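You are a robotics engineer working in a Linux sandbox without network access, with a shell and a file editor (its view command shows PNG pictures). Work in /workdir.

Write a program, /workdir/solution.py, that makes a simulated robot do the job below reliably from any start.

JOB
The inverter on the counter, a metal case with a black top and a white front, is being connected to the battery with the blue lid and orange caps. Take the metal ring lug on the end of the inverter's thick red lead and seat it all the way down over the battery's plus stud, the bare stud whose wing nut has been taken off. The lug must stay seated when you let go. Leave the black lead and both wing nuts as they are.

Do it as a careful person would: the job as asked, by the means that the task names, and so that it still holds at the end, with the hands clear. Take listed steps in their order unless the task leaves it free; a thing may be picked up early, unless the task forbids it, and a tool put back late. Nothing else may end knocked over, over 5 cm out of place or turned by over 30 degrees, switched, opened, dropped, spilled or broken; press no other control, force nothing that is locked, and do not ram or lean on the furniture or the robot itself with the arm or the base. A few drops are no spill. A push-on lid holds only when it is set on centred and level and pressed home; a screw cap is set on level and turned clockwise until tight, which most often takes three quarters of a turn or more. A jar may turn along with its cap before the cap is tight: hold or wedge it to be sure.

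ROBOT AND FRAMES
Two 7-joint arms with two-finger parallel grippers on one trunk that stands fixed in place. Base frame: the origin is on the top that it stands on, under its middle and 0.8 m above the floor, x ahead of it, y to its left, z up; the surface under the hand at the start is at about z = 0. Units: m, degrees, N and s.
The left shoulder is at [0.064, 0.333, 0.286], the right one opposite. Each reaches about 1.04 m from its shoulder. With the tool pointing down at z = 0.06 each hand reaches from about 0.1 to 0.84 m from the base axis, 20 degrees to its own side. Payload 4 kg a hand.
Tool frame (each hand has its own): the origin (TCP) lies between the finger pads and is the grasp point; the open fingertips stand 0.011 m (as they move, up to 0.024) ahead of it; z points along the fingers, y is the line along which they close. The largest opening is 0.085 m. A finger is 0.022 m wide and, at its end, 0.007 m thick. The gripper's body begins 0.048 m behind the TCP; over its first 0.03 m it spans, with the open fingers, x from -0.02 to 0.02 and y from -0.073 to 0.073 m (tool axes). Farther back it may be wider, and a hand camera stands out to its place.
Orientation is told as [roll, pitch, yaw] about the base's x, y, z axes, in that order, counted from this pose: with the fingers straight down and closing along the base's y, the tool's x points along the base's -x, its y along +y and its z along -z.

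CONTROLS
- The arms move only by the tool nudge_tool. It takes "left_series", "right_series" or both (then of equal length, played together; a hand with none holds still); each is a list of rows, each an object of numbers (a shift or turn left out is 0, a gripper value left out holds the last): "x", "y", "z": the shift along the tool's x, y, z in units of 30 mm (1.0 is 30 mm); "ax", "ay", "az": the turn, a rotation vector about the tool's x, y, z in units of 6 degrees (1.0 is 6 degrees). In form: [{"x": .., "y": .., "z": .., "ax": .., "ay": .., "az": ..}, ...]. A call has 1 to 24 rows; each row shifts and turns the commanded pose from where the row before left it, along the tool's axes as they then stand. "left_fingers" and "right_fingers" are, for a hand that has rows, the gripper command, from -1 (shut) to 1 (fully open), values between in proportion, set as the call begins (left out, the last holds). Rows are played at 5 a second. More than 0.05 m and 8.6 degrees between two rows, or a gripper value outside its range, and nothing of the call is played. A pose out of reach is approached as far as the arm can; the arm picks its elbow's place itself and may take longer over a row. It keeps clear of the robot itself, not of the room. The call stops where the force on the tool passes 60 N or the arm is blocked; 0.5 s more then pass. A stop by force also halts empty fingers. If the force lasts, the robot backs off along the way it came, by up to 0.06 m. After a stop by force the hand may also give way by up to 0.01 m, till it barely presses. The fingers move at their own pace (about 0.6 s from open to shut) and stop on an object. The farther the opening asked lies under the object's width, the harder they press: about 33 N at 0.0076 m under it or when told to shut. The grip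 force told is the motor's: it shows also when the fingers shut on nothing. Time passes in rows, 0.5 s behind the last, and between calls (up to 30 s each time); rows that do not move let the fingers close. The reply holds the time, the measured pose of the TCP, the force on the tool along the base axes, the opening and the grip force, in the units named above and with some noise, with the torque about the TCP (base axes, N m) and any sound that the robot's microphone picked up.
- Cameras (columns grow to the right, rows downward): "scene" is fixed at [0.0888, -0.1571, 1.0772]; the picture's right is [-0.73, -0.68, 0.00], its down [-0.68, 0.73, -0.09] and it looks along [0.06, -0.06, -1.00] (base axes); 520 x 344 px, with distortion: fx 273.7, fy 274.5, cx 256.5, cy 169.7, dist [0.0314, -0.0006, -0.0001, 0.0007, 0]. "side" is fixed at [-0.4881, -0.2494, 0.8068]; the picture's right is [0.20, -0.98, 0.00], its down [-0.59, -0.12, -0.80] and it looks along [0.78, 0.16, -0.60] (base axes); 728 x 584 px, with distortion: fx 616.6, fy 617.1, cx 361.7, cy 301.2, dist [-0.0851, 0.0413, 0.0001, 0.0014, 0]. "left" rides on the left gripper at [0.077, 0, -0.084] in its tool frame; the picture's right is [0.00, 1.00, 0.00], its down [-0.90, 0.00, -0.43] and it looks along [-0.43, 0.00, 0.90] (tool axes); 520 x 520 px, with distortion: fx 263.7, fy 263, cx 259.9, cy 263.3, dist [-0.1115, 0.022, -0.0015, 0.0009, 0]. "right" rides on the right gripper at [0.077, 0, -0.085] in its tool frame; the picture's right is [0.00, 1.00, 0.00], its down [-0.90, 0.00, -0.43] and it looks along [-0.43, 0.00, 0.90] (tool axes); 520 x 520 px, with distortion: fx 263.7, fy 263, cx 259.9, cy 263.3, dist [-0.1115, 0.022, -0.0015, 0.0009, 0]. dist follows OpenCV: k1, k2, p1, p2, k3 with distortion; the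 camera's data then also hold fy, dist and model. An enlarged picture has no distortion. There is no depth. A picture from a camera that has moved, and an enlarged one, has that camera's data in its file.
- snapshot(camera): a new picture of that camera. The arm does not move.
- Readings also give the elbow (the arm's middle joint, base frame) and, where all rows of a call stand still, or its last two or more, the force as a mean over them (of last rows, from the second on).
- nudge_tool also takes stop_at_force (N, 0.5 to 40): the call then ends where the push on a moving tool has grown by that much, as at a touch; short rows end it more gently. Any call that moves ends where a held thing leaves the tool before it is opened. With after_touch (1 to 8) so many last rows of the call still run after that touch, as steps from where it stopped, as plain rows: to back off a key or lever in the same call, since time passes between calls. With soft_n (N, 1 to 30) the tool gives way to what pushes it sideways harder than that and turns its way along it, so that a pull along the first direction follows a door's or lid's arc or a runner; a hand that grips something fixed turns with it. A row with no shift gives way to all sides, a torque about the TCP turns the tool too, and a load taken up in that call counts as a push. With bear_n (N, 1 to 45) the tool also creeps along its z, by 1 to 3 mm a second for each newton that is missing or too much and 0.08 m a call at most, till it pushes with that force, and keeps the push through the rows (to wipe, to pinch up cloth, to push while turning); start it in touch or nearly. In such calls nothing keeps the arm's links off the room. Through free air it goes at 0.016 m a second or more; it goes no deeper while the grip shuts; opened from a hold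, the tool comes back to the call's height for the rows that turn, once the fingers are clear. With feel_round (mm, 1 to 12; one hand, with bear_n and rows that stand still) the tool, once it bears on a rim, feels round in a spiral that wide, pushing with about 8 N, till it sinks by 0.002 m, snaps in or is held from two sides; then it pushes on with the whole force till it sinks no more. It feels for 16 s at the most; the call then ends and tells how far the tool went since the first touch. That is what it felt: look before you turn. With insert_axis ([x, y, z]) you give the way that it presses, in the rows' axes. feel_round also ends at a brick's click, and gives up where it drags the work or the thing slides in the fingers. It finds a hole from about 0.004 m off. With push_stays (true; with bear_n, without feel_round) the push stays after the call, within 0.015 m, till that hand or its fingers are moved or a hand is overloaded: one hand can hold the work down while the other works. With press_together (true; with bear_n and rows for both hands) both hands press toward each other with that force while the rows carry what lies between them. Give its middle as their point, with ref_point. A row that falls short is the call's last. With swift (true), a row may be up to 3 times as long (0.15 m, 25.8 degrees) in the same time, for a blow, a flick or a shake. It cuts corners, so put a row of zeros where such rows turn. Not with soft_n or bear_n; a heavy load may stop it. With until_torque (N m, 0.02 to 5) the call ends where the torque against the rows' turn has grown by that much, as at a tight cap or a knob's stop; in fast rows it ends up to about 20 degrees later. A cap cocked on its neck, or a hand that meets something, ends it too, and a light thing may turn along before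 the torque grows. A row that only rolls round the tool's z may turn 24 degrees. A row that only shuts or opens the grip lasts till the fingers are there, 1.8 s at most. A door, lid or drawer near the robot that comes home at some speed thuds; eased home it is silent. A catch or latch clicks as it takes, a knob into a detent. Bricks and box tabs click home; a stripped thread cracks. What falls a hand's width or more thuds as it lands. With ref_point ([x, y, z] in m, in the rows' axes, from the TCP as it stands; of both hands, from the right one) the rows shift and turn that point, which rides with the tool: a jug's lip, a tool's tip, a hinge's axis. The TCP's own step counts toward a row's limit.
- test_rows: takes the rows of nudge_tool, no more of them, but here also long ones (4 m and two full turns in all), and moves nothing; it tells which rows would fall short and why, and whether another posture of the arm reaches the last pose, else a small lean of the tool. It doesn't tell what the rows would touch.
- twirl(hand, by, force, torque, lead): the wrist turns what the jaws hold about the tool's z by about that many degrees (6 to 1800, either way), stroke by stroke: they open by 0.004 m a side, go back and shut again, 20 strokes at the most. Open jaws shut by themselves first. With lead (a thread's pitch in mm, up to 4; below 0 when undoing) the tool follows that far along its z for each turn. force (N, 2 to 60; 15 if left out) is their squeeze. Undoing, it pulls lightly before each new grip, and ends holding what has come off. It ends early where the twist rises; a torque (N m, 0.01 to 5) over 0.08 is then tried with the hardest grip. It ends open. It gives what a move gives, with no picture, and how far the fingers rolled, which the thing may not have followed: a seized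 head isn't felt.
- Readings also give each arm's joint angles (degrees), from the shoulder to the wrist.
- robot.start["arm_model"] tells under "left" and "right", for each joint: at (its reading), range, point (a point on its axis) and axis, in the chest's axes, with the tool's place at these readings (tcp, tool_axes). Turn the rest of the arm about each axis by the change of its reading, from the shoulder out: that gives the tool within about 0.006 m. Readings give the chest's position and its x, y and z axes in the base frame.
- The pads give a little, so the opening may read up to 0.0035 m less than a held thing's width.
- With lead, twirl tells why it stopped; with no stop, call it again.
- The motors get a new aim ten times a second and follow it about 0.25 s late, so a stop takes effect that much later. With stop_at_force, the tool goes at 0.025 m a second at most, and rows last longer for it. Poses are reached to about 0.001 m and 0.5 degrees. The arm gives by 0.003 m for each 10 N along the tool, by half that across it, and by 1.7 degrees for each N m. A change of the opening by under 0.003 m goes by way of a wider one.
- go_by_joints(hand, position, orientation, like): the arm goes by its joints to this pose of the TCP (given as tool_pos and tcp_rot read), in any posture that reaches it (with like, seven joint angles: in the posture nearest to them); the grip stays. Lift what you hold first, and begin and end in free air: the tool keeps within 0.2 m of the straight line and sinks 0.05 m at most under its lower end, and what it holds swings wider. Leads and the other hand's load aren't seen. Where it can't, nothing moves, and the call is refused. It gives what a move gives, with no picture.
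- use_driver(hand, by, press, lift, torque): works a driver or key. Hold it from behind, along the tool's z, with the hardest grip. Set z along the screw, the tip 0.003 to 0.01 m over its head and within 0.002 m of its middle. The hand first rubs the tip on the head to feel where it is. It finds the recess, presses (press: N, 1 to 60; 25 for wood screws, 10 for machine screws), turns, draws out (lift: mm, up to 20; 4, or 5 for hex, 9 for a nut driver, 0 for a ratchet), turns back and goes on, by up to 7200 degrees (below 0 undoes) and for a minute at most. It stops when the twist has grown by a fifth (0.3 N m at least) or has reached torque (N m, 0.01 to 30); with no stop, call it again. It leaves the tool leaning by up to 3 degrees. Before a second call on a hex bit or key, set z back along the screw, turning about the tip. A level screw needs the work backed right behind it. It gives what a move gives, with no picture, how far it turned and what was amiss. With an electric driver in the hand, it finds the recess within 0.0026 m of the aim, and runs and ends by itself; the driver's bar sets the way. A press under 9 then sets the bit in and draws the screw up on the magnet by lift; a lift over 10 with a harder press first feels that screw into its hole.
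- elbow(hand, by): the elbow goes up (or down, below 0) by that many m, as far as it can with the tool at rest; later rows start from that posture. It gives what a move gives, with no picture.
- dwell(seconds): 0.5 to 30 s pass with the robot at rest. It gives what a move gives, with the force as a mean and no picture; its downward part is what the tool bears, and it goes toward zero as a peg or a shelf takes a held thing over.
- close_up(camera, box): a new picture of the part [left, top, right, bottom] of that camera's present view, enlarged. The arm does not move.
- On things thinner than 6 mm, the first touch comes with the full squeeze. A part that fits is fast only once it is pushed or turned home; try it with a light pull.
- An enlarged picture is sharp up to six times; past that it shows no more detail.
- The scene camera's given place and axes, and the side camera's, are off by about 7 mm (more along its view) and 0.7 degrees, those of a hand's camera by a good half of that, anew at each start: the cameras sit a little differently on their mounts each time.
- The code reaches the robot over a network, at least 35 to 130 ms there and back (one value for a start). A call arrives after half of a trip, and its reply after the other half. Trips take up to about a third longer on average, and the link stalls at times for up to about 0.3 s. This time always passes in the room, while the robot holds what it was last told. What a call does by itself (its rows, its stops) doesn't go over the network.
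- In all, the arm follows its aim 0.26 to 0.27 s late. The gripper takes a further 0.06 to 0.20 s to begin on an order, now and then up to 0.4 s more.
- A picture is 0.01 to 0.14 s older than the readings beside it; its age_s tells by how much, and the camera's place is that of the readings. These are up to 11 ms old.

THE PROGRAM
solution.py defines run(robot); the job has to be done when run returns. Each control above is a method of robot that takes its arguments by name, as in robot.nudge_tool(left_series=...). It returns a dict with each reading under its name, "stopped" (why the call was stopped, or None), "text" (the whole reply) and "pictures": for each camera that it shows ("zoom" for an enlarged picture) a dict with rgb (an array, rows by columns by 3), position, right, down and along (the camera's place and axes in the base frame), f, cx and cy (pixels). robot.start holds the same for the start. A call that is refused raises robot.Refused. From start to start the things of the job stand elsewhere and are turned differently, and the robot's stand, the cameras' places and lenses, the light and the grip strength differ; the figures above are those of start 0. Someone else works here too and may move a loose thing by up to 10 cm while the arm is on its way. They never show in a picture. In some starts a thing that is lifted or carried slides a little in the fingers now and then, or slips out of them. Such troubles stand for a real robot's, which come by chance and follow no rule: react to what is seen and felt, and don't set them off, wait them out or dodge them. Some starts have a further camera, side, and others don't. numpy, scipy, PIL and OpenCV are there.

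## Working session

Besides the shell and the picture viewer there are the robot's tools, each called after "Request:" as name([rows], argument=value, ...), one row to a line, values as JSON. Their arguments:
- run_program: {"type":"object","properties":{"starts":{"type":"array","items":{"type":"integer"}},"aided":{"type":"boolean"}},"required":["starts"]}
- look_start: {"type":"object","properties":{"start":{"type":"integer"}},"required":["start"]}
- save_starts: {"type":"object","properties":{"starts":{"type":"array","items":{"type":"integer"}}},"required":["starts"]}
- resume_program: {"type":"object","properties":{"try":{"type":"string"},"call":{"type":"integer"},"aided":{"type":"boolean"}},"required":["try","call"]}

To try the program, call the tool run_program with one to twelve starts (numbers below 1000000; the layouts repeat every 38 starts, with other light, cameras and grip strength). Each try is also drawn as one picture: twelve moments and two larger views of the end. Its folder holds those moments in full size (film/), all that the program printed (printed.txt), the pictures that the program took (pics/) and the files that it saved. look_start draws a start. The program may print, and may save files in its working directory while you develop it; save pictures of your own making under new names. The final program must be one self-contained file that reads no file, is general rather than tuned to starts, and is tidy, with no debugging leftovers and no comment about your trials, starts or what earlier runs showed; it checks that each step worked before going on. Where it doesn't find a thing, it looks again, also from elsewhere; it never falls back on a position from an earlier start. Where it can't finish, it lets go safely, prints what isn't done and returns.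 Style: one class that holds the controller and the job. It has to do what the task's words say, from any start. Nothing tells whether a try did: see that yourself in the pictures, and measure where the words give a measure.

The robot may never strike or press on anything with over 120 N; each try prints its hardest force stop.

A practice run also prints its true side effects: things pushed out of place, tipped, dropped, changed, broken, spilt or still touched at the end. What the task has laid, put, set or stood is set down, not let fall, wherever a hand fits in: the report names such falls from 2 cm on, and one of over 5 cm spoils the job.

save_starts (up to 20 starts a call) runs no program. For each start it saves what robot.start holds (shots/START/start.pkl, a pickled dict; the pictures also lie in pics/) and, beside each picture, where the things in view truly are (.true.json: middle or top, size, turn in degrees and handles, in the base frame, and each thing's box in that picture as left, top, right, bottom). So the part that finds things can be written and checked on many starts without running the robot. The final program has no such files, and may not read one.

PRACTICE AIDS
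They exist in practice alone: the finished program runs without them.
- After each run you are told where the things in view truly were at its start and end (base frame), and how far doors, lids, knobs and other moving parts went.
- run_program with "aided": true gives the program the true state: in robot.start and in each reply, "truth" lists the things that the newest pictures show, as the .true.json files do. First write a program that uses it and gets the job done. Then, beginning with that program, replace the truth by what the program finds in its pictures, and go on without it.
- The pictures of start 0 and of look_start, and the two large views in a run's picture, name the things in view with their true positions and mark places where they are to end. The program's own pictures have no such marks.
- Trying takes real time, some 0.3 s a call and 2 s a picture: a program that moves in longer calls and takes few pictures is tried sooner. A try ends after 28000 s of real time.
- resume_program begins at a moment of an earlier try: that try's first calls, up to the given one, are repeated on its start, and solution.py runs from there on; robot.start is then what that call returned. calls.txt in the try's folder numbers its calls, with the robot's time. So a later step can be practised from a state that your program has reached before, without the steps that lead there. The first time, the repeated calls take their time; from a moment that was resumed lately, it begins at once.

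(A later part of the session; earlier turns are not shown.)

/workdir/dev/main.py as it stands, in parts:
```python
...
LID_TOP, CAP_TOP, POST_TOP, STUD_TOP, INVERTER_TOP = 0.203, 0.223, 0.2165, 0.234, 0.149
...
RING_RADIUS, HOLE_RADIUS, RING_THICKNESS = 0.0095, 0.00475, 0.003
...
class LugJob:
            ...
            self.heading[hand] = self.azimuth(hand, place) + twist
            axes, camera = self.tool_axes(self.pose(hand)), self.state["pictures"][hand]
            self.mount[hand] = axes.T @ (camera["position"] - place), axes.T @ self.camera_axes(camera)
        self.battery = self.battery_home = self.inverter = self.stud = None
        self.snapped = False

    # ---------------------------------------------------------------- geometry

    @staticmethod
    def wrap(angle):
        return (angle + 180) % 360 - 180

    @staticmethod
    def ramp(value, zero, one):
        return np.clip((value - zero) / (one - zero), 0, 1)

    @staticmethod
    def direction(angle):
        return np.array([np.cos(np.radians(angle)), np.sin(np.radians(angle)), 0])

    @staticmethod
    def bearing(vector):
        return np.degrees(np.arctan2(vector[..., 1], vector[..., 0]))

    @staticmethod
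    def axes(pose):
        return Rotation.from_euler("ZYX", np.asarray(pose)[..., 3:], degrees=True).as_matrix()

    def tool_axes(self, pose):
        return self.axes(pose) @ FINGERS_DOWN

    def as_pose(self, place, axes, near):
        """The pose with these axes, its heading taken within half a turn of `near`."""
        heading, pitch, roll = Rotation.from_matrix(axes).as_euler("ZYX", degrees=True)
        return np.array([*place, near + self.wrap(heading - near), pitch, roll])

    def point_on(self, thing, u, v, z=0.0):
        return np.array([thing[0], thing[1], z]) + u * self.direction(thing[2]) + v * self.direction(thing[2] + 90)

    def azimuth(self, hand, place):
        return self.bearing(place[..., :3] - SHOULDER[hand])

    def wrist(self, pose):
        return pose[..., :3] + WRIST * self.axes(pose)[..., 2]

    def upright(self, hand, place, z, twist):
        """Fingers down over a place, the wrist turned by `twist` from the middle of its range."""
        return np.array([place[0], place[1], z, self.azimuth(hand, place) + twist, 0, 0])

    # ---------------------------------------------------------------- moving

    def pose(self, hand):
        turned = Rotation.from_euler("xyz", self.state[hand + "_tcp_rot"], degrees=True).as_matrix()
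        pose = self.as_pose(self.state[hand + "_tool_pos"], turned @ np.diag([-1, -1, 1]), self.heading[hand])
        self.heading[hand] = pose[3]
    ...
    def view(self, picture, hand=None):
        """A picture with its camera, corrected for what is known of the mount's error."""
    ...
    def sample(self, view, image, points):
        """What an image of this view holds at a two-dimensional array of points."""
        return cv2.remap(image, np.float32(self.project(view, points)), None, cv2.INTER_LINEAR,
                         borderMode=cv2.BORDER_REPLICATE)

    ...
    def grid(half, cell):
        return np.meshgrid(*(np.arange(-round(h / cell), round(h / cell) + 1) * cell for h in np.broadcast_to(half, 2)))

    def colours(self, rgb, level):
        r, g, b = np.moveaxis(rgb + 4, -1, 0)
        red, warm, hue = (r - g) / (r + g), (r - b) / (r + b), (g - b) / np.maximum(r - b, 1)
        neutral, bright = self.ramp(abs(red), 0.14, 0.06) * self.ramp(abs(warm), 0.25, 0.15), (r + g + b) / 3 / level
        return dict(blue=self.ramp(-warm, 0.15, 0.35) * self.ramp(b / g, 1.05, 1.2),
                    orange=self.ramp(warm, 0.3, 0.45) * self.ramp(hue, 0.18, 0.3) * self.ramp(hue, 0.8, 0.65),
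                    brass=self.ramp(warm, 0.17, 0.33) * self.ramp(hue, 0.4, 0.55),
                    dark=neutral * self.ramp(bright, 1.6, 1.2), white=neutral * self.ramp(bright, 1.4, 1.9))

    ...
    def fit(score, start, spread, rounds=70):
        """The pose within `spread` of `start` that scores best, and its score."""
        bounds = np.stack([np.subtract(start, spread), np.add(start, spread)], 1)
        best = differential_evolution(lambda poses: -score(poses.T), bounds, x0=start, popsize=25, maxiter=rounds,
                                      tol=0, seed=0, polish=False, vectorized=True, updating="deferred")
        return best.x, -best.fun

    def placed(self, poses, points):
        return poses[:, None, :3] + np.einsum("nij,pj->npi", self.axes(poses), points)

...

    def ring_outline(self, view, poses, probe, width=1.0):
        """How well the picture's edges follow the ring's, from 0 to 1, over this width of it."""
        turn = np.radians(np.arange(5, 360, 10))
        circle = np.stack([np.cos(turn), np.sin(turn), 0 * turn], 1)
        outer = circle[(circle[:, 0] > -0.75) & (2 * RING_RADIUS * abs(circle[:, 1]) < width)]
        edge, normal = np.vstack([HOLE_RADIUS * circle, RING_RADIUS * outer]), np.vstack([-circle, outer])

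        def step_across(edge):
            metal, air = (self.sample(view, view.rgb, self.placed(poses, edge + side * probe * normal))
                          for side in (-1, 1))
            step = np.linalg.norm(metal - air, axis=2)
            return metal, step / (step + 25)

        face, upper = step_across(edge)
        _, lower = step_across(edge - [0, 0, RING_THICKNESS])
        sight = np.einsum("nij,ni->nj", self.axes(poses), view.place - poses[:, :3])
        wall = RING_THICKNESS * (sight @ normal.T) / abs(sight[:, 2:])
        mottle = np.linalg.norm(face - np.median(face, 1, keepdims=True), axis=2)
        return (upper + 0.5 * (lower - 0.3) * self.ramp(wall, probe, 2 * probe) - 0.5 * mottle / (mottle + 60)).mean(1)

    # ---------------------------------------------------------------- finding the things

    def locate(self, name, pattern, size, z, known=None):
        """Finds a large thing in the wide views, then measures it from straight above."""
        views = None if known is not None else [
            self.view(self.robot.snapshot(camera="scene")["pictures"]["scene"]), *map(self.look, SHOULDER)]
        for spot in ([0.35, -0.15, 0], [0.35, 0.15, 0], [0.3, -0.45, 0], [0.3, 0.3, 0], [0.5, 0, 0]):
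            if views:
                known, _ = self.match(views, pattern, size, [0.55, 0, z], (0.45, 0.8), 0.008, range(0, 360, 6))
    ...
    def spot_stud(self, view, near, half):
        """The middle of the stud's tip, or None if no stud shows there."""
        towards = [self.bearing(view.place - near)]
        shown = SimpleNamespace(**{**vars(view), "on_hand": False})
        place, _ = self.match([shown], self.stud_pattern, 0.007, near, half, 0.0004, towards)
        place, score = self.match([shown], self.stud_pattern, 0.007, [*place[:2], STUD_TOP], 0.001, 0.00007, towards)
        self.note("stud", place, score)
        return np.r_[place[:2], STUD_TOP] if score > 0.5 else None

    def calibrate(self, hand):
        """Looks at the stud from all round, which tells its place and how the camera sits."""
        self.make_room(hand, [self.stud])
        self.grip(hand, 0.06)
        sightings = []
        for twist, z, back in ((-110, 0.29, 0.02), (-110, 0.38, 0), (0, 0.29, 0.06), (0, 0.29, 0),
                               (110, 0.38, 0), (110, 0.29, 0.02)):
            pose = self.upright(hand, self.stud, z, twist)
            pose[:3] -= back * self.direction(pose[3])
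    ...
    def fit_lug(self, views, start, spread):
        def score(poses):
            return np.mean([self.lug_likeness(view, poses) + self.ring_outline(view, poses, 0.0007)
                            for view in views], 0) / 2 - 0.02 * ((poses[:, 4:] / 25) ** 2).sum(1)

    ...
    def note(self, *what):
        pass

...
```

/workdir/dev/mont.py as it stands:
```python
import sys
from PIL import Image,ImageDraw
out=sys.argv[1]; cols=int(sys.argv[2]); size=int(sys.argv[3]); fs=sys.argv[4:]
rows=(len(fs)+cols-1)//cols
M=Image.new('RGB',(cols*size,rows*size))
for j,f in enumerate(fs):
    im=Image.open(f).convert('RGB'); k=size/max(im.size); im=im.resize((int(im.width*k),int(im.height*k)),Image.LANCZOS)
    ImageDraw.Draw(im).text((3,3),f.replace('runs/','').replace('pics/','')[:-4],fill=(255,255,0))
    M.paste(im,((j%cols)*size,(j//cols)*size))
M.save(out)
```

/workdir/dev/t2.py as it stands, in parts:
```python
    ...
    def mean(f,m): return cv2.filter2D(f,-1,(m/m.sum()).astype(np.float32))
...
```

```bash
            (-0.16, 0.24), (0.02, 0.25), (-0.18, 0.12), (-0.14, 0.36), (0.16, 0.28))]
        spots += [self.point_on(self.battery, 0, 0), self.point_on(self.inverter, 0, side * 0.08)]
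        tried = []
        for spot in spots:
            hand = self.hover(spot, TRAVEL + 0.03)
            self.grip(hand, 0.085)
            wide = self.look(hand)
            found = [(pose, score) for z in (0.003, INVERTER_TOP + 0.003, LID_TOP + 0.008)
                     for pose, score in self.lug_candidates(wide, z) if abs(self.floor(pose[:3]) - z) < 0.03]
            self.note("candidates", found, 0)
            for pose, _ in sorted(found, key=lambda f: -f[1])[:2]:
                if all(np.linalg.norm(pose[:3] - other[:3]) > 0.02 for other in tried):
                    lug, score = self.inspect(pose)
                    self.note("lug", lug, score)
                    if score > 0.42:
                        return lug
                    tried.append(pose)
        raise Setback("the red lug was not found")

    def inspect(self, guess):
        """Measures a likely lug in two enlarged pictures taken side by side."""
        middle = guess[:3] + self.axes(guess) @ SLEEVE / 2
        hand = self.hover(middle, max(TRAVEL, guess[2] + 0.14))
        above, views = self.pose(hand), []
        for side in (-1, 1):
            self.move(hand, above + np.r_[side * 0.035 * self.direction(above[3] + 90), 0, 0, 0])
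            views.append(self.look(hand, middle, 0.07))
        lug, _ = self.fit(lambda poses: np.mean([self.lug_likeness(view, poses) for view in views], 0),
                          guess + [0, 0, 0.008, 0, 0, 0], [0.015, 0.015, 0.016, 25, 1, 1])
        return self.fit_lug(views, lug, [0.003, 0.003, 0.008, 10, 25, 25])

    # ---------------------------------------------------------------- planning

    def obstacles(self):
        """Upright blocks with rounded corners: place and heading, half sizes, rounding and top."""
        def block(thing, u, v, *rest):
            return (np.r_[self.point_on(thing, u, v)[:2], thing[2]], *rest)

        return [block(self.inverter, -0.004, 0, (0.14, 0.157), 0, INVERTER_TOP + 0.003),
                block(self.inverter, 0.165, -0.08, (0.03, 0.04), 0, 0.115),
                block(self.battery, 0, 0, (0.136, 0.086), 0, LID_TOP),
                block(self.battery, 0.04, 0, (0.055, 0.042), 0.0165, CAP_TOP),
                block(self.battery, *MINUS, (0, 0), 0.02, 0.24),
                (np.zeros(3), (0, 0), 0.06, 0.11), (np.zeros(3), (0, 0), 0.02, 1)] + [
                    (shoulder * [1, 1, 0], (0, 0), 0.048, 0.34) for shoulder in SHOULDER.values()]

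    def floor(self, place):
        """The height of what a thing at this place lies on."""
        return max([top for top, gap in self.gaps(place) if gap < 0.003], default=0)

    def gaps(self, points):
        for thing, half, rounding, top in self.obstacles():
            local = (points - self.point_on(thing, 0, 0)) @ self.axes([0, 0, 0, thing[2], 0, 0])
            yield top, np.linalg.norm(np.maximum(abs(local[..., :2]) - half, 0), axis=-1) - rounding

    def clearance(self, poses):
        """How far the hand keeps from the room at each pose; its fingertips may rest on a top."""
        balls = self.placed(poses, HAND_BALLS[:, :3] @ FINGERS_DOWN)
        lift = np.where(HAND_BALLS[:, 2] > 0, 0.02, 0)
        gaps = [np.hypot(np.maximum(gap, 0), np.maximum(balls[..., 2] + lift - top, 0))
                for top, gap in self.gaps(balls)]
        return (np.min(gaps, 0) - HAND_BALLS[:, 3]).min(1)

    def strain(self, hand, poses):
        """How near each pose is to the ends of the arm's and the wrist's range; 1 is at an end."""
        wrist = self.wrist(poses)
        stretch, twist = np.linalg.norm(wrist - SHOULDER[hand], axis=1), poses[:, 3] - self.azimuth(hand, wrist)
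        return np.max([0 * twist, (0.3 - stretch) / 0.05, (stretch - 0.68) / 0.05, (abs(twist) - 120) / 48], 0)

    def lead_needed(self, places):
        return np.linalg.norm(places - self.point_on(self.inverter, *LEAD_EXIT), axis=-1)

    def holding_pose(self, lug, hold, near):
        """The hand's pose that puts the held lug at the pose `lug`; `hold` is the lug in the hand."""
        axes = self.axes(lug) @ self.axes(hold).T
        return self.as_pose(lug[:3] - axes @ hold[:3], axes, near)

    def route(self, grasp, hold, heading, turn):
        """Poses from the grasp up, over to where the lead is slack, and on to just short of the stud."""
        exit_point = self.point_on(self.inverter, *LEAD_EXIT)
        way = (self.stud - exit_point) * [1, 1, 0]
        short = self.holding_pose(np.r_[self.stud + [0, 0, 0.012] - 0.045 * self.direction(heading + turn),
                                        heading + turn, 0, 0], hold, grasp[3] + turn)
        slack = short + [0, 0, 0.016, 0, 0, 0]
        slack[:3] -= way * max(0, 1 - 0.33 / np.linalg.norm(way))
        free, top = grasp + [0, 0, 0.03, 0, 0, 0], np.r_[grasp[:2], slack[2], grasp[3:]]
        for _ in range(8):
            if self.lead_needed(top[:3] - [0, 0, 0.02]) > LEAD_LENGTH - 0.035:
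                top[:2] += 0.1 * (slack - top)[:2]
        return np.array([grasp, free, top, slack, short])

    def grasps(self, lug, hands):
        """Ways to pick the lug up and bring it to the stud, the easiest first."""
        sleeve = lug[:3] + self.axes(lug) @ SLEEVE
        exit_point = self.point_on(self.inverter, *LEAD_EXIT)
        run = self.bearing(self.stud - exit_point)
        wound = self.wrap(lug[3] - self.bearing(sleeve - exit_point)) + self.wrap(self.bearing(sleeve - exit_point) - run)
        spare = LEAD_LENGTH - self.lead_needed(self.stud - [0, 0, 0.015])
        bends = (0, -20, 20, -45, 45, -70, 70) if spare > 0.04 else (0, -20, 20)
        shapes = []
        for flip, skew, pitch, roll in itertools.product(
                (0, 180), (0, -15, 15, -30, 30, -45, 45), (0, -10, 10, -20, 20, -30, 30), (0, -6, 6, -12, 12)):
            grasp = np.r_[0, 0, 0, lug[3] + skew + flip, pitch, roll]
            tips = self.axes(grasp)
            sink = FINGERTIP - (SLEEVE_RADIUS - 0.011 * abs(tips[2, 0]) - 0.012 * abs(tips[2, 1])) / tips[2, 2]
            middle = np.array([np.clip(0.00025 * pitch, -0.006, 0.006), 0, 0])
            middle[2] = -sink - middle[0] * tips[2, 0] / tips[2, 2]
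            grasp[:3] = sleeve - tips @ middle
            cost = (skew / 25) ** 2 + (pitch / 17) ** 2 + (roll / 7) ** 2 + flip / 600
            shapes.append((cost, grasp, lug[3] + skew, skew))
        room = self.clearance(np.array([shape[1] for shape in shapes]))
        plans = []
        for (cost, grasp, heading, skew), gap in sorted(zip(shapes, room), key=lambda s: s[0][0]):
            if gap < 0.004 or (len(plans) > 30 and cost > sorted(plan.cost for plan in plans)[30]):
                continue
            held = np.r_[sleeve - self.axes([0, 0, 0, heading, 0, 0]) @ SLEEVE, heading, 0, 0]
            hold = self.as_pose((held[:3] - grasp[:3]) @ self.axes(grasp), self.axes(grasp).T @ self.axes(held), 0)
            for hand in hands:
                start = grasp.copy()
                centred = self.azimuth(hand, self.wrist(grasp))
                start[3] = centred + self.wrap(grasp[3] - centred)
                if self.strain(hand, start[None])[0] > 1:
                    continue
                options = []
                for bend, loop in itertools.product(bends, (0, -360, 360)):
                    turn = bend + loop - wound - skew
                    if abs(turn) < 270:
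                        route = self.route(start, hold, heading, turn)
                        poses = np.vstack([np.linspace(a, b, 6) for a, b in zip(route, route[1:])])
                        strain = self.strain(hand, poses).max()
                        if strain < 1:
                            options.append((cost + (bend / 50) ** 2 + abs(loop) / 150 + strain ** 2, turn, poses))
                if options:
                    total, turn, poses = min(options, key=lambda option: option[0])
                    gap = self.clearance(poses).min()
                    if gap > 0.004:
                        plans.append(SimpleNamespace(cost=total + 4 * self.ramp(gap, 0.022, 0.004) ** 2, hand=hand, gap=gap,
                                                     grasp=start, hold=hold, heading=heading, turn=turn, skew=skew))
        return sorted(plans, key=lambda plan: plan.cost)

    def can_follow(self, hand, poses):
        """Asks the robot whether the hand could pass through these poses."""
        poses, rows = [self.pose(hand), *poses], []
        for start, goal in zip(poses, poses[1:]):
            parts = np.linspace(start, goal, int(abs(goal - start)[3] / 60) + 2)
            for a, b in zip(parts, parts[1:]):
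                back = self.tool_axes(a).T
                turn = Rotation.from_matrix(back @ self.tool_axes(b)).as_rotvec(degrees=True) / 6
                rows.append(dict(zip(("x", "y", "z", "ax", "ay", "az"), [*(back @ (b - a)[:3] / 0.03).tolist(), *turn.tolist()])))
        reply = self.robot.test_rows(**{hand + "_series": rows})
        self.note("test", reply["text"], 0)
        return not reply.get(hand + " hand would fall short")

    # ---------------------------------------------------------------- the job

    def pick_up(self, lug):
        plans = self.grasps(lug, SHOULDER)
        if not plans:
            raise Setback("there is no room to grasp the lug")
        hand = plans[0].hand
        if hand not in self.mount_error:
            self.calibrate(hand)
        self.make_room(hand, [lug, self.stud, (lug[:3] + self.stud) / 2])
        for plan in self.grasps(lug, [hand])[:12]:
            route = self.route(plan.grasp, plan.hold, plan.heading, plan.turn)
            self.note("plan", vars(plan), 0)
            if self.can_follow(hand, [route[2], route[1], *route]):
                break
        else:
            raise Setback("the arm can't reach the lug")
        gap = 0.022 + 0.025 * np.tan(np.radians(abs(plan.skew)))
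        self.travel(hand, route[2])
        self.grip(hand, gap)
        self.move(hand, route[1] + [0, 0, 0.01, 0, 0, 0], stop_at_force=12)
        view = self.look(hand, lug[:3] + self.axes(lug) @ SLEEVE / 2, 0.045)
        seen, _ = self.fit(lambda poses: self.lug_likeness(view, poses), lug, [0.012, 0.012, 0.001, 15, 1, 1])
        seen, score = self.fit_lug([view], seen, [0.003, 0.003, 0.004, 8, 12, 15])
        self.note("close lug", seen, score)
        if score < 0.35:
            raise Setback("the lug is no longer where it was")
        plan.grasp[:2] += (seen[:3] + self.axes(seen) @ SLEEVE - lug[:3] - self.axes(lug) @ SLEEVE)[:2]
        self.move(hand, plan.grasp + [0, 0, 0.02, 0, 0, 0], within=0.0008)
        lying = lug[2] + SLEEVE[2] - self.floor(lug[:3]) < 0.012
        if self.feel(hand, plan.grasp - [0, 0, 0.014 if lying else 0.001, 0, 0, 0], 4):
            self.play(hand, self.rows(self.pose(hand), self.shifted(hand, [0, 0, 0.0005]), 1))
        self.grip(hand, 0)
        self.note("grasped", [self.pose(hand), self.state[hand + "_finger_gap"], self.state[hand + "_finger_force"]], 0)
        if not self.holding(hand):
            raise Setback("the fingers did not close on the lug's sleeve")
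        plan.grasp = self.pose(hand)
        return plan

    def carry(self, plan):
        for pose in self.route(plan.grasp, plan.hold, plan.heading, plan.turn)[1:]:
            self.move(plan.hand, pose, step=0.015)
            self.note("carry", [self.pose(plan.hand), self.state[plan.hand + "_ft_force"]], 0)
            if not self.holding(plan.hand):
                raise Setback("the lug slipped out of the fingers")

    def held_lug(self, hand, hold):
        """Measures anew how the lug lies in the hand."""
        pose = self.pose(hand)
        axes = self.axes(pose)
        guess = self.as_pose(pose[:3] + axes @ hold[:3], axes @ self.axes(hold), 0)
        view = self.look(hand, guess[:3], 0.022)
        width = 0.012 if hold[0] < 0 else 1
        lug, _ = self.fit(lambda poses: self.ring_outline(view, poses, 0.001, width), guess, [0.007, 0.007, 0.007, 1, 15, 20])
        lug, score = self.fit(lambda poses: self.ring_outline(view, poses, 0.0002, width), lug, [0.003, 0.003, 0.004, 1, 10, 10])
        self.note("held", lug, score)
        if score < 0.4:
            raise Setback("the ring is not seen in the hand")
        return self.as_pose((lug[:3] - pose[:3]) @ axes, axes.T @ self.axes(lug), 0)

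    def thread(self, plan):
        """Lowers the ring over the stud and presses it down."""
        hand, heading = plan.hand, plan.heading + plan.turn
        hold = self.held_lug(hand, plan.hold)
        stud = self.spot_stud(self.look(hand, self.stud, 0.025), self.stud, 0.012)
        if stud is None:
            raise Setback("the stud is no longer where it was")
        self.stud = stud

        def ring_at(height, aside=(0, 0)):
            return self.holding_pose(np.r_[stud[:2] + aside, height + RING_THICKNESS, heading, 0, 0], hold, self.pose(hand)[3])

        self.move(hand, ring_at(STUD_TOP + 0.007), step=0.008)
        for aside in [(0, 0)] + [0.0012 * self.direction(heading + angle)[:2] for angle in (0, 180, 90, 270)]:
            self.move(hand, ring_at(STUD_TOP + 0.003, aside), step=0.004, within=0.0004)
            self.note("over", [self.pose(hand) - ring_at(STUD_TOP + 0.003, aside), self.state[hand + "_ft_force"]], 0)
            self.feel(hand, ring_at(STUD_TOP - 0.007, aside), 3, step=0.001)
            self.note("down", [self.pose(hand) - ring_at(STUD_TOP, aside), self.state[hand + "_ft_force"], self.state["stopped"]], 0)
            if self.pose(hand)[2] < ring_at(STUD_TOP - 0.004)[2]:
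                break
        else:
            raise Setback("the ring did not go over the stud")
        self.feel(hand, ring_at(POST_TOP - 0.004, aside), 9)
        self.note("seated", [self.pose(hand) - ring_at(POST_TOP), self.state[hand + "_ft_force"], self.snapped], 0)
        self.grip(hand, 0.024)
        self.move(hand, self.shifted(hand, [0, 0, 0.035]))

    def press_home(self, hand):
        """Presses the ring down with a fingertip on either side of the stud."""
        heading = self.pose(hand)[3]
        self.move(hand, np.r_[self.stud[:2], STUD_TOP + FINGERTIP + 0.006, heading, 0, 0], within=0.0005)
        self.grip(hand, 0.012)
        self.feel(hand, np.r_[self.stud[:2], POST_TOP + FINGERTIP - 0.008, heading, 0, 0], 20)
        self.note("pressed", [self.pose(hand), self.state[hand + "_ft_force"], self.snapped], 0)
        self.move(hand, self.shifted(hand, [0, 0, 0.04]))

    def note(self, *what):
        pass

    def run(self):
        self.find_battery()
        self.inverter = self.locate("inverter", self.inverter_pattern, 0.26, INVERTER_TOP)
        plan = self.pick_up(self.find_lug())
        self.carry(plan)
        self.thread(plan)
        if not self.snapped:
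            self.press_home(plan.hand)
        self.hover(self.stud, TRAVEL, plan.hand)
        self.look(plan.hand, self.stud, 0.05)


def run(robot):
    LugJob(robot).run()
E
cat > dev/wrap.py <<'E'


# ---- development wrapper
import traceback, time, pickle
np.set_printoptions(precision=4, suppress=True, linewidth=220)
class Spy:
    def __init__(s, robot):
        s._r = robot; s.start = robot.start; s.Refused = robot.Refused; s.truth = {}; s.n = 0; s.take(robot.start)
    def take(s, o):
        t = o.get('truth')
        if t:
            for x in (t['things'] if isinstance(t, dict) else t): s.truth[x['name']] = x
    def __getattr__(s, k):
        f = getattr(s._r, k)
        def g(**a):
            o = f(**a); s.n += 1; s.take(o); return o
        return g
class Dev(LugJob):
    log = None
    def note(s, name, what, score):
        t = s.robot.truth; extra = ''
        l, b = t.get("shut inverter's red lug"), t.get('blue test battery')
        if name == 'battery' and b: extra = f"err {(what[:2]-b['centre'][:2])*1000} {s.wrap(what[2]-b['yaw']):.1f}"
        if name == 'stud' and b: extra = f"err {(what[:2]-s.point_on([*b['centre'][:2],b['yaw']],*PLUS)[:2])*1000}"
        if name in ('lug', 'close lug', 'held') and l:
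            c = what[:3] + s.axes(what) @ [-0.0185, 0, 0.0022]
            extra = f"err {np.round((c-l['centre'])*1000,1)} {s.wrap(what[3]-l['yaw']):.1f} tilt {l['tilt']}"
        if name == 'candidates': what = ' '.join(f"{p[:4]}{sc:.2f}" for p, sc in what)
        if name == 'test': what = what.replace('\n', ' ')[:400]
        if isinstance(what, list): what = ' '.join(str(np.round(w, 4) if isinstance(w, (np.ndarray, float)) else w)[:90] for w in what)
        print(f"[{s.robot.n} {s.state['clock']}] {name}: {what} | {np.round(score, 2)} {extra}", file=s.log, flush=True)
    def look(s, hand, target=None, radius=None):
        v = super().look(hand, target, radius)
        import inspect as I
        d = dict(vars(v)); d['rgb'] = np.uint8(d['rgb'])
        s.views.append(dict(n=s.robot.n, who=I.stack()[1].function, hand=hand, view=d, target=target, pose=s.pose(hand), truth=dict(s.robot.truth),
                            inverter=s.inverter, battery=s.battery, stud=s.stud, joints=s.state[hand+'_joint angles']))
        return v
def run(robot):
    Dev.log = open('log.txt', 'w')
    job = Dev(Spy(robot)); job.views = []
    try:
        job.run()
    except Exception:
        traceback.print_exc(file=Dev.log); print(traceback.format_exc()[-200:])
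    finally:
        pickle.dump(job.views, open('views.pkl', 'wb')); Dev.log.close()
E
cat > dev/mk.sh <<'E'
#!/bin/sh
cd /workdir && cat dev/main.py dev/wrap.py > solution.py && python3 -c "import ast;ast.parse(open('solution.py').read())"
E
chmod +x dev/mk.sh; dev/mk.sh; df -h /workdir | tail -1
```

```text
/dev/vda        252G  1.9G   80G   3% /
```

Request:
run_program(starts=[2], aided=true)

```text
start 2: the program ran to its end; ended at 65 s after 40 calls; force stops 0; side effects: none; picture: runs/013_start2/film.png
truly, at the start (base frame, m): shut inverter's red lug middle [0.147, -0.043, 0.005], turned -56.0 degrees; blue test battery middle [0.32, -0.29, 0.117], turned -90.0 degrees; black wing nut middle [0.37, -0.192, 0.229], turned -90.0 degrees; orange vent cap of cell 4 middle [0.278, -0.275, 0.212], turned -90.0 degrees; orange vent cap of cell 5 middle [0.278, -0.33, 0.212], turned -90.0 degrees; orange vent cap of cell 1 middle [0.362, -0.275, 0.212], turned -90.0 degrees; orange vent cap of cell 6 middle [0.278, -0.385, 0.212], turned -90.0 degrees; orange vent cap of cell 2 middle [0.362, -0.33, 0.212], turned -90.0 degrees; shut inverter's cover screw middle [0.439, 0.05, 0.146], turned -90.0 degrees; orange vent cap of cell 3 middle [0.362, -0.385, 0.212], turned -90.0 degrees; lid middle [0.68, -0.15, 0.209], turned -90.0 degrees; shut inverter fuse cap middle [0.479, 0.08, 0.083], turned -90.0 degrees; shut inverter's cover screw middle [0.21, 0.05, 0.146], turned -90.0 degrees; shut inverter's cover middle [0.324, 0.18, 0.088], turned -90.0 degrees; battery water bottle middle [0.68, -0.15, 0.107], turned -90.0 degrees; shut inverter's black lead middle [0.468, 0.016, 0.009]
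truly, at the end (base frame, m): shut inverter's red lug middle [0.147, -0.043, 0.005], turned -56.0 degrees; blue test battery middle [0.32, -0.29, 0.117], turned -90.0 degrees; orange vent cap of cell 4 middle [0.278, -0.275, 0.212], turned -90.0 degrees; black wing nut middle [0.37, -0.192, 0.229], turned -90.0 degrees; orange vent cap of cell 1 middle [0.362, -0.275, 0.212], turned -90.0 degrees; orange vent cap of cell 5 middle [0.278, -0.33, 0.212], turned -90.0 degrees; orange vent cap of cell 2 middle [0.362, -0.33, 0.212], turned -90.0 degrees; orange vent cap of cell 6 middle [0.278, -0.385, 0.212], turned -90.0 degrees; orange vent cap of cell 3 middle [0.362, -0.385, 0.212], turned -90.0 degrees; shut inverter's cover screw middle [0.21, 0.05, 0.146], turned -90.0 degrees; shut inverter's black lug middle [0.204, -0.095, 0.005], turned 180.0 degrees; red wing nut middle [0.15, -0.3, 0.01], turned -180.0 degrees; shut inverter's cover screw middle [0.439, 0.05, 0.146], turned -90.0 degrees; measuring jug middle [0.51, -0.33, 0.073], turned -90.0 degrees; shut inverter charge rate switch middle [0.171, 0.09, 0.109], turned to -11.0 degrees (shut -11.0, open 11.0); third left small parts cabinet drawer middle [0.663, -0.555, 0.422], slid to 0.0 (shut 0.0, open 0.125)
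truly, parts that move: shut inverter power switch turns from -11 (shut) to 11 (open) degrees: -11 at the start, -11 to -11 on the way, -11 at the end; third left small parts cabinet drawer slides from 0 (shut) to 125 (open) mm: 0 at the start, 0 to 0 on the way, 0 at the end; second left small parts cabinet drawer slides from 0 (shut) to 125 (open) mm: 0 at the start, 0 to 0 on the way, 0 at the end; bottom left small parts cabinet drawer slides from 0 (shut) to 125 (open) mm: 0 at the start, 0 to 0 on the way, 0 at the end; shut inverter charge rate switch turns from -11 (shut) to 11 (open) degrees: -11 at the start, -11 to -11 on the way, -11 at the end; multimeter dial turns from 0 (shut) to 90 (open) degrees: 0 at the start, 0 to 0 on the way, 0 at the end
.calibrate(hand)
    ~~~~~~~~~~~~~~^^^^^^
  File "solution.py", line 409, in calibrate
    raise Setback("the views of the plus stud disagree")
<run_path>.Setback: the views of the plus stud disagree
```

```bash
cd /workdir && cat runs/013_start2/log.txt | cut -c1-330; ls runs/013_start2/pics | grep png; python3 dev/mont.py dev/o.png 4 400 $(ls runs/013_start2/pics/*.png | tail -12)
```

```text
[8 13.0] battery: [  0.323  -0.291 270.   ] | 0.47 err [ 3. -1.] 0.0
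[15 18.6] inverter: [0.3095 0.1815 0.    ] | 0.73 
[19 25.7] candidates: [  0.1613  -0.0527   0.003  310.    ]0.61 [ 0.2045  0.0344  0.152  30.    ]0.18 [ 0.1793  0.0331  0.152  40.    ]0.15 | 0 
[25 34.0] lug: [  0.1603  -0.0561   0.0001 304.5518   1.2271   8.2279] | 0.87 err [ 2.6  1.9 -2.4] 0.6 tilt 0
[30 52.1] stud: [   0.27     -0.1923 -177.8409] | 0.97 err [-0.01 -0.27]
[32 53.7] stud: [   0.2699   -0.1921 -177.5364] | 0.97 err [-0.06 -0.13]
[34 57.7] stud: [  0.2694  -0.1923 -69.561 ] | 0.96 err [-0.6  -0.34]
[36 59.2] stud: [  0.2717  -0.1972 -68.0451] | 0.74 err [ 1.68 -5.21]
[38 63.2] stud: [ 0.2695 -0.1923 43.3137] | 0.97 err [-0.53 -0.27]
[40 64.8] stud: [ 0.2689 -0.1925 41.6914] | 0.96 err [-1.07 -0.53]
[40 64.8] mount: [ 0.0002  0.0021 -0.0103  0.1301 -0.0203 -0.2299  0.2697 -0.1932] | [  7.52   6.86   2.13   7.16   1.27  -4.45   5.56 -13.81  -3.64   5.56 -12.83  -1.32   0.06   0.69  -3.43   0.43  -0.07  -0.77] 
Traceback (most recent call last):
  File "solution.py", line 748, in run
    job.run()
    ~~~~~~~^^
  File "solution.py", line 695, in run
    plan = self.pick_up(self.find_lug())
  File "solution.py", line 601, in pick_up
    self.calibrate(hand)
    ~~~~~~~~~~~~~~^^^^^^
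  File "solution.py", line 409, in calibrate
    raise Setback("the views of the plus stud disagree")
<run_path>.Setback: the views of the plus stud disagree
000_left.png
000_right.png
000_scene.png
000_side.png
001_scene.png
002_left.png
003_right.png
010_right.png
011_scene.png
012_left.png
013_right.png
017_left.png
022_right.png
027_zoom.png
029_zoom.png
036_zoom.png
038_zoom.png
041_zoom.png
043_zoom.png
046_zoom.png
048_zoom.png
```

View /workdir/dev/o.png

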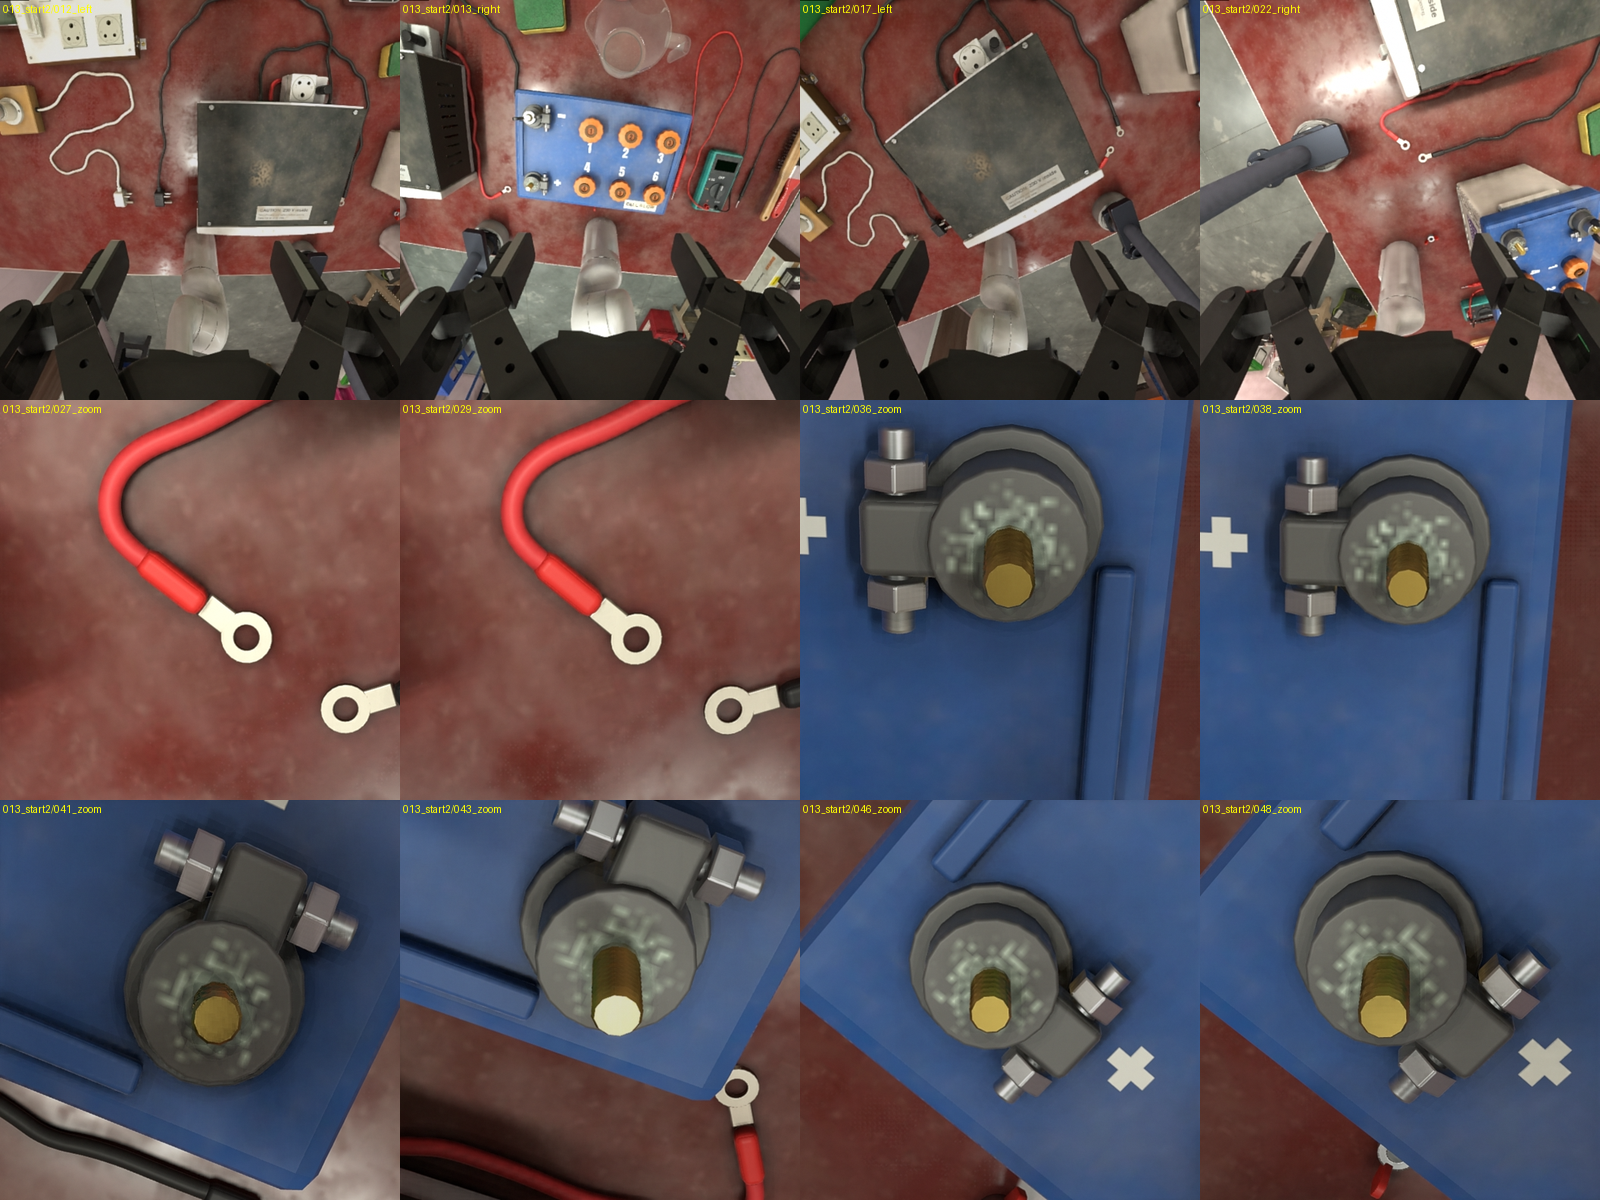

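```bash
cd /workdir && python3 - <<'E'
import re
s=open('dev/main.py').read()
a=s.index('    @staticmethod\n    def stud_pattern'); b=s.index('    @staticmethod\n    def fit(')
s=s[:a]+s[b:]
s=s.replace('''                    brass=self.ramp(warm, 0.17, 0.33) * self.ramp(hue, 0.4, 0.55),
''','''                    brass=self.ramp(warm, 0.15, 0.3) * self.ramp(hue, 0.4, 0.55),
''')
a=s.index('    def ring_outline'); b=s.index('    # ---------------------------------------------------------------- finding')
s=s[:a]+'''    @staticmethod
    def circle(count):
        turn = (np.arange(count) + 0.5) * 2 * np.pi / count
        return np.stack([np.cos(turn), np.sin(turn), 0 * turn], 1)

    def edge_step(self, view, poses, edge, normal, probes):
        """The step in colour across each point of an edge, from 0 to 1."""
        steps = []
        for probe in probes:
            inner, outer = (self.sample(view, view.rgb, self.placed(poses, edge + side * probe * normal))
                            for side in (-1, 1))
            steps.append(np.linalg.norm(inner - outer, axis=2))
        return np.mean([step / (step + 25) for step in steps], 0)

    def mottle(self, view, poses, points):
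        """How unevenly a face is coloured, from 0 to 1."""
        face = self.sample(view, view.rgb, self.placed(poses, points))
        spread = np.linalg.norm(face - face.mean(1, keepdims=True), axis=2)
        return (spread / (spread + 60)).mean(1)

    def ring_outline(self, view, poses, probes, width=1.0):
        """How well the picture's edges follow the ring's, from 0 to 1, over this width of it."""
        circle = self.circle(36)
        outer = circle[(circle[:, 0] > -0.75) & (2 * RING_RADIUS * abs(circle[:, 1]) < width)]
        edge, normal = np.vstack([HOLE_RADIUS * circle, RING_RADIUS * outer]), np.vstack([-circle, outer])
        upper, lower = (self.edge_step(view, poses, edge - [0, 0, z], normal, probes) for z in (0, RING_THICKNESS))
        sight = np.einsum("nij,ni->nj", self.axes(poses), view.place - poses[:, :3])
        wall = self.ramp(RING_THICKNESS * (sight @ normal.T) / abs(sight[:, 2:]), min(probes), 2 * min(probes))
        return (upper + 0.5 * (lower - 0.3) * wall).mean(1) - 0.5 * self.mottle(view, poses, edge - 0.001 * normal)

    def stud_outline(self, view, places):
        """How well each place shows the stud's round tip on its brass shank, from 0 to 1."""
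        poses, circle = np.c_[places, np.tile([STUD_TOP, 0, 0, 0], (len(places), 1))], self.circle(30)
        tip = self.edge_step(view, poses, 0.0039 * circle, circle, (0.0002, 0.0005, 0.001)).mean(1)
        shank = self.placed(poses, np.vstack([0.003 * circle[::3] - [0, 0, z] for z in (0.005, 0.012)]))
        brass = self.colours(self.sample(view, view.rgb, shank), 1)["brass"].mean(1)
        return (tip - 0.7 * self.mottle(view, poses, 0.003 * circle)) * self.ramp(brass, -0.1, 0.25)

'''+s[b:]
a=s.index('        towards = [self.bearing(view.place - near)]'); b=s.index('    def calibrate')
s=s[:a]+'''        places = np.stack(self.grid(half, 0.0006), -1).reshape(-1, 2) + near[:2]
        place = places[self.stud_outline(view, places).argmax()]
        place, score = self.fit(lambda places: self.stud_outline(view, places), place, 0.001, 20)
        self.note("stud", place, score)
        return np.r_[place, STUD_TOP] if score > 0.35 else None

'''+s[b:]
s=s.replace("self.ring_outline(view, poses, 0.0007)","self.ring_outline(view, poses, [0.0007])")
s=s.replace("self.ring_outline(view, poses, 0.001, width)","self.ring_outline(view, poses, (0.0006, 0.0015), width)")
s=s.replace("self.ring_outline(view, poses, 0.0002, width)","self.ring_outline(view, poses, (0.00015, 0.0004), width)")
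open('dev/main.py','w').write(s)
E
cat > dev/off.py <<'E'
import sys,pickle,glob,time,numpy as np,cv2,importlib.util
from types import SimpleNamespace as NS
sys.path.insert(0,'/workdir/dev')
import main as M
np.set_printoptions(precision=4, suppress=True, linewidth=220)
def job(s=0):
    r=NS(start=pickle.load(open(f'/workdir/shots/{s}/start.pkl','rb')))
    j=M.LugJob(r); return j
def views(run):
    out=pickle.load(open(glob.glob(f'/workdir/runs/{run}*/views.pkl')[0],'rb'))
    for v in out:
        v['view']=NS(**v['view']); v['view'].rgb=np.float32(v['view'].rgb)
    return out
E
python3 - <<'E'
import sys; sys.path.insert(0,'/workdir/dev')
from off import *
j=job(); j.note=lambda *a:print(*a)
for v in views('013'):
    if v['who']=='calibrate':
        t=time.time(); j.spot_stud(v['view'],v['target'],0.018); print(time.time()-t)
E
dev/mk.sh
```

```text
stud [ 0.2704 -0.1923] 0.5694193243980408
0.5133218765258789
stud [ 0.2703 -0.1921] 0.6434831023216248
0.49416613578796387
stud [ 0.269  -0.1923] 0.525322675704956
0.46604299545288086
stud [ 0.2689 -0.1909] 0.7154416441917419
0.4660348892211914
stud [ 0.2693 -0.1924] 0.6940354108810425
0.4710259437561035
stud [ 0.2686 -0.1925] 0.616797685623169
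0.4981555938720703
```

Request:
run_program(starts=[2], aided=true)

```text
start 2: the program ran to its end; ended at 140 s after 80 calls; force stops 0; side effects: none; picture: runs/014_start2/film.png
truly, at the start (base frame, m): shut inverter's red lug middle [0.147, -0.043, 0.005], turned -56.0 degrees; blue test battery middle [0.32, -0.29, 0.117], turned -90.0 degrees; black wing nut middle [0.37, -0.192, 0.229], turned -90.0 degrees; orange vent cap of cell 4 middle [0.278, -0.275, 0.212], turned -90.0 degrees; orange vent cap of cell 5 middle [0.278, -0.33, 0.212], turned -90.0 degrees; orange vent cap of cell 1 middle [0.362, -0.275, 0.212], turned -90.0 degrees; orange vent cap of cell 6 middle [0.278, -0.385, 0.212], turned -90.0 degrees; orange vent cap of cell 2 middle [0.362, -0.33, 0.212], turned -90.0 degrees; shut inverter's cover screw middle [0.439, 0.05, 0.146], turned -90.0 degrees; orange vent cap of cell 3 middle [0.362, -0.385, 0.212], turned -90.0 degrees; lid middle [0.68, -0.15, 0.209], turned -90.0 degrees; shut inverter fuse cap middle [0.479, 0.08, 0.083], turned -90.0 degrees; shut inverter's cover screw middle [0.21, 0.05, 0.146], turned -90.0 degrees; shut inverter's cover middle [0.324, 0.18, 0.088], turned -90.0 degrees; battery water bottle middle [0.68, -0.15, 0.107], turned -90.0 degrees; shut inverter's black lead middle [0.468, 0.016, 0.009]
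truly, at the end (base frame, m): shut inverter's red lug middle [0.26, -0.175, 0.222], turned -56.0 degrees; blue test battery middle [0.32, -0.29, 0.117], turned -90.0 degrees; orange vent cap of cell 4 middle [0.278, -0.275, 0.212], turned -90.0 degrees; black wing nut middle [0.37, -0.192, 0.229], turned -90.0 degrees; orange vent cap of cell 1 middle [0.362, -0.275, 0.212], turned -90.0 degrees; orange vent cap of cell 5 middle [0.278, -0.33, 0.212], turned -90.0 degrees; orange vent cap of cell 2 middle [0.362, -0.33, 0.212], turned -90.0 degrees; orange vent cap of cell 6 middle [0.278, -0.385, 0.212], turned -90.0 degrees; orange vent cap of cell 3 middle [0.362, -0.385, 0.212], turned -90.0 degrees; shut inverter's cover screw middle [0.209, 0.05, 0.146], turned -90.0 degrees; shut inverter's red lead middle [0.397, 0.002, 0.087]; shut inverter's black lug middle [0.204, -0.095, 0.005], turned 180.0 degrees; shut inverter's cover screw middle [0.439, 0.05, 0.146], turned -90.0 degrees; red wing nut middle [0.15, -0.3, 0.01], turned -180.0 degrees; shut inverter charge rate switch middle [0.171, 0.09, 0.109], turned to -11.0 degrees (shut -11.0, open 11.0); measuring jug middle [0.51, -0.33, 0.073], turned -90.0 degrees
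truly, parts that move: shut inverter power switch turns from -11 (shut) to 11 (open) degrees: -11 at the start, -11 to -11 on the way, -11 at the end; third left small parts cabinet drawer slides from 0 (shut) to 125 (open) mm: 0 at the start, 0 to 0 on the way, 0 at the end; second left small parts cabinet drawer slides from 0 (shut) to 125 (open) mm: 0 at the start, 0 to 0 on the way, 0 at the end; bottom left small parts cabinet drawer slides from 0 (shut) to 125 (open) mm: 0 at the start, 0 to 0 on the way, 0 at the end; shut inverter charge rate switch turns from -11 (shut) to 11 (open) degrees: -11 at the start, -11 to -11 on the way, -11 at the end; multimeter dial turns from 0 (shut) to 90 (open) degrees: 0 at the start, 0 to 0 on the way, 0 at the end
```

```bash
cd /workdir && cat runs/014_start2/log.txt | cut -c1-420
```

```text
[8 12.9] battery: [  0.323  -0.291 270.   ] | 0.46 err [ 3. -1.] 0.0
[15 18.3] inverter: [0.3095 0.1815 0.    ] | 0.73 
[20 26.5] candidates: [  0.1609  -0.0529   0.003  310.    ]0.64 [ 0.2041  0.0343  0.152  30.    ]0.19 [ 0.1789  0.0329  0.152  40.    ]0.15 | 0 
[26 36.4] lug: [  0.1605  -0.0558   0.0012 303.8198   2.2012  11.2046] | 0.88 err [ 2.9  2.2 -0.9] -0.2 tilt 0
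[32 53.7] stud: [ 0.2706 -0.1919] | 0.58 err [0.573  0.0606]
[34 55.8] stud: [ 0.27   -0.1921] | 0.63 err [-0.0318 -0.0786]
[36 60.3] stud: [ 0.2693 -0.1919] | 0.57 err [-0.7189  0.0731]
[38 62.2] stud: [ 0.269  -0.1909] | 0.69 err [-0.9815  1.0538]
[41 67.7] stud: [ 0.2695 -0.1926] | 0.69 err [-0.5265 -0.6277]
[44 70.7] stud: [ 0.269  -0.1926] | 0.61 err [-1.0352 -0.614 ]
[44 70.7] mount: [-0.     -0.0015  0.0021 -0.2032 -0.0171 -0.1366  0.2696 -0.1921] | [ 0.58  0.22 -0.34 -0.83 -0.43 -0.06 -0.31  0.24  0.52 -0.74 -0.02  1.17 -0.   -0.51  0.7  -0.68 -0.06 -0.46] 
[44 70.7] plan: {'cost': np.float64(0.7097065724588973), 'hand': 'left', 'gap': np.float64(0.02145360206051722), 'grasp': array([  0.1424,  -0.0301,   0.0245, -71.1802,  10.    ,   0.    ]), 'hold': array([  0.0349,   0.    ,  -0.0162,   0.    , -10.    ,   0.    ]), 'heading': np.float64(288.81982666850104), 'turn': np.float64(-57.748461803133665), 'skew': -15} | 0 
[45 70.7] test: every row is in reach | 0 
[50 88.6] close lug: [  0.1572  -0.0576   0.0037 304.6118   2.0115  -2.934 ] | 0.75 err [-0.2  0.7  1.6] 0.6 tilt 0
[54 97.3] grasped: [  0.1399  -0.0323   0.0257 -71.2      9.8      0.2   ] 0.0105 24.3 | 0 
[55 98.7] carry: [  0.1396  -0.0333   0.0558 -71.3      9.8      0.1   ] [-0.2, -0.2, -0.8] | 0 
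[57 103.7] carry: [  0.1755  -0.0524   0.2841 -70.9      9.6      0.7   ] [9.0, 0.8, -7.7] | 0 
[59 107.7] carry: [   0.3168   -0.1327    0.2843 -129.        9.9       0.    ] [-0.2, 1.2, -0.8] | 0 
[60 108.9] carry: [   0.3173   -0.1319    0.2687 -129.        9.9       0.    ] [-0.7, 0.0, -0.2] | 0 
[61 108.9] held: [   0.2963   -0.1578    0.2484 -128.8896   -3.2157   -0.1182] | 0.76 err [ 0.  -0.3  0.6] 0.1 tilt 4
[62 108.9] stud: [ 0.2693 -0.1928] | 0.5 err [-0.7213 -0.806 ]
[66 119.9] over: [ 0.0002 -0.0002  0.0001 -0.1873 -0.0159  0.085 ] [-1.1, 1.8, -2.2] | 0 
[67 121.7] down: [ 0.001  -0.0015  0.0031 -0.1873  0.0841  0.085 ] [0.0, -0.4, 2.5] stopped in row 6 (left hand): the force on the tool changed by as much as was asked; the c | 0 
[72 126.8] over: [-0.     -0.     -0.0003 -0.0873 -0.3159  0.085 ] [1.0, 1.2, -1.1] | 0 
[73 129.4] down: [-0.      0.0011 -0.0064  0.1127  0.4841 -0.015 ] [1.9, 1.0, -1.3] None | 0 
[74 131.6] seated: [-0.0002  0.0003  0.0002  0.1127 -0.3159 -0.015 ] [2.4, 4.4, 5.9] True | 0 
```

```bash
cd /workdir && python3 dev/mont.py dev/o.png 3 520 $(ls runs/014_start2/pics/*.png | tail -4) runs/014_start2/film/1[01]*.png
```

```text
(no output)
```

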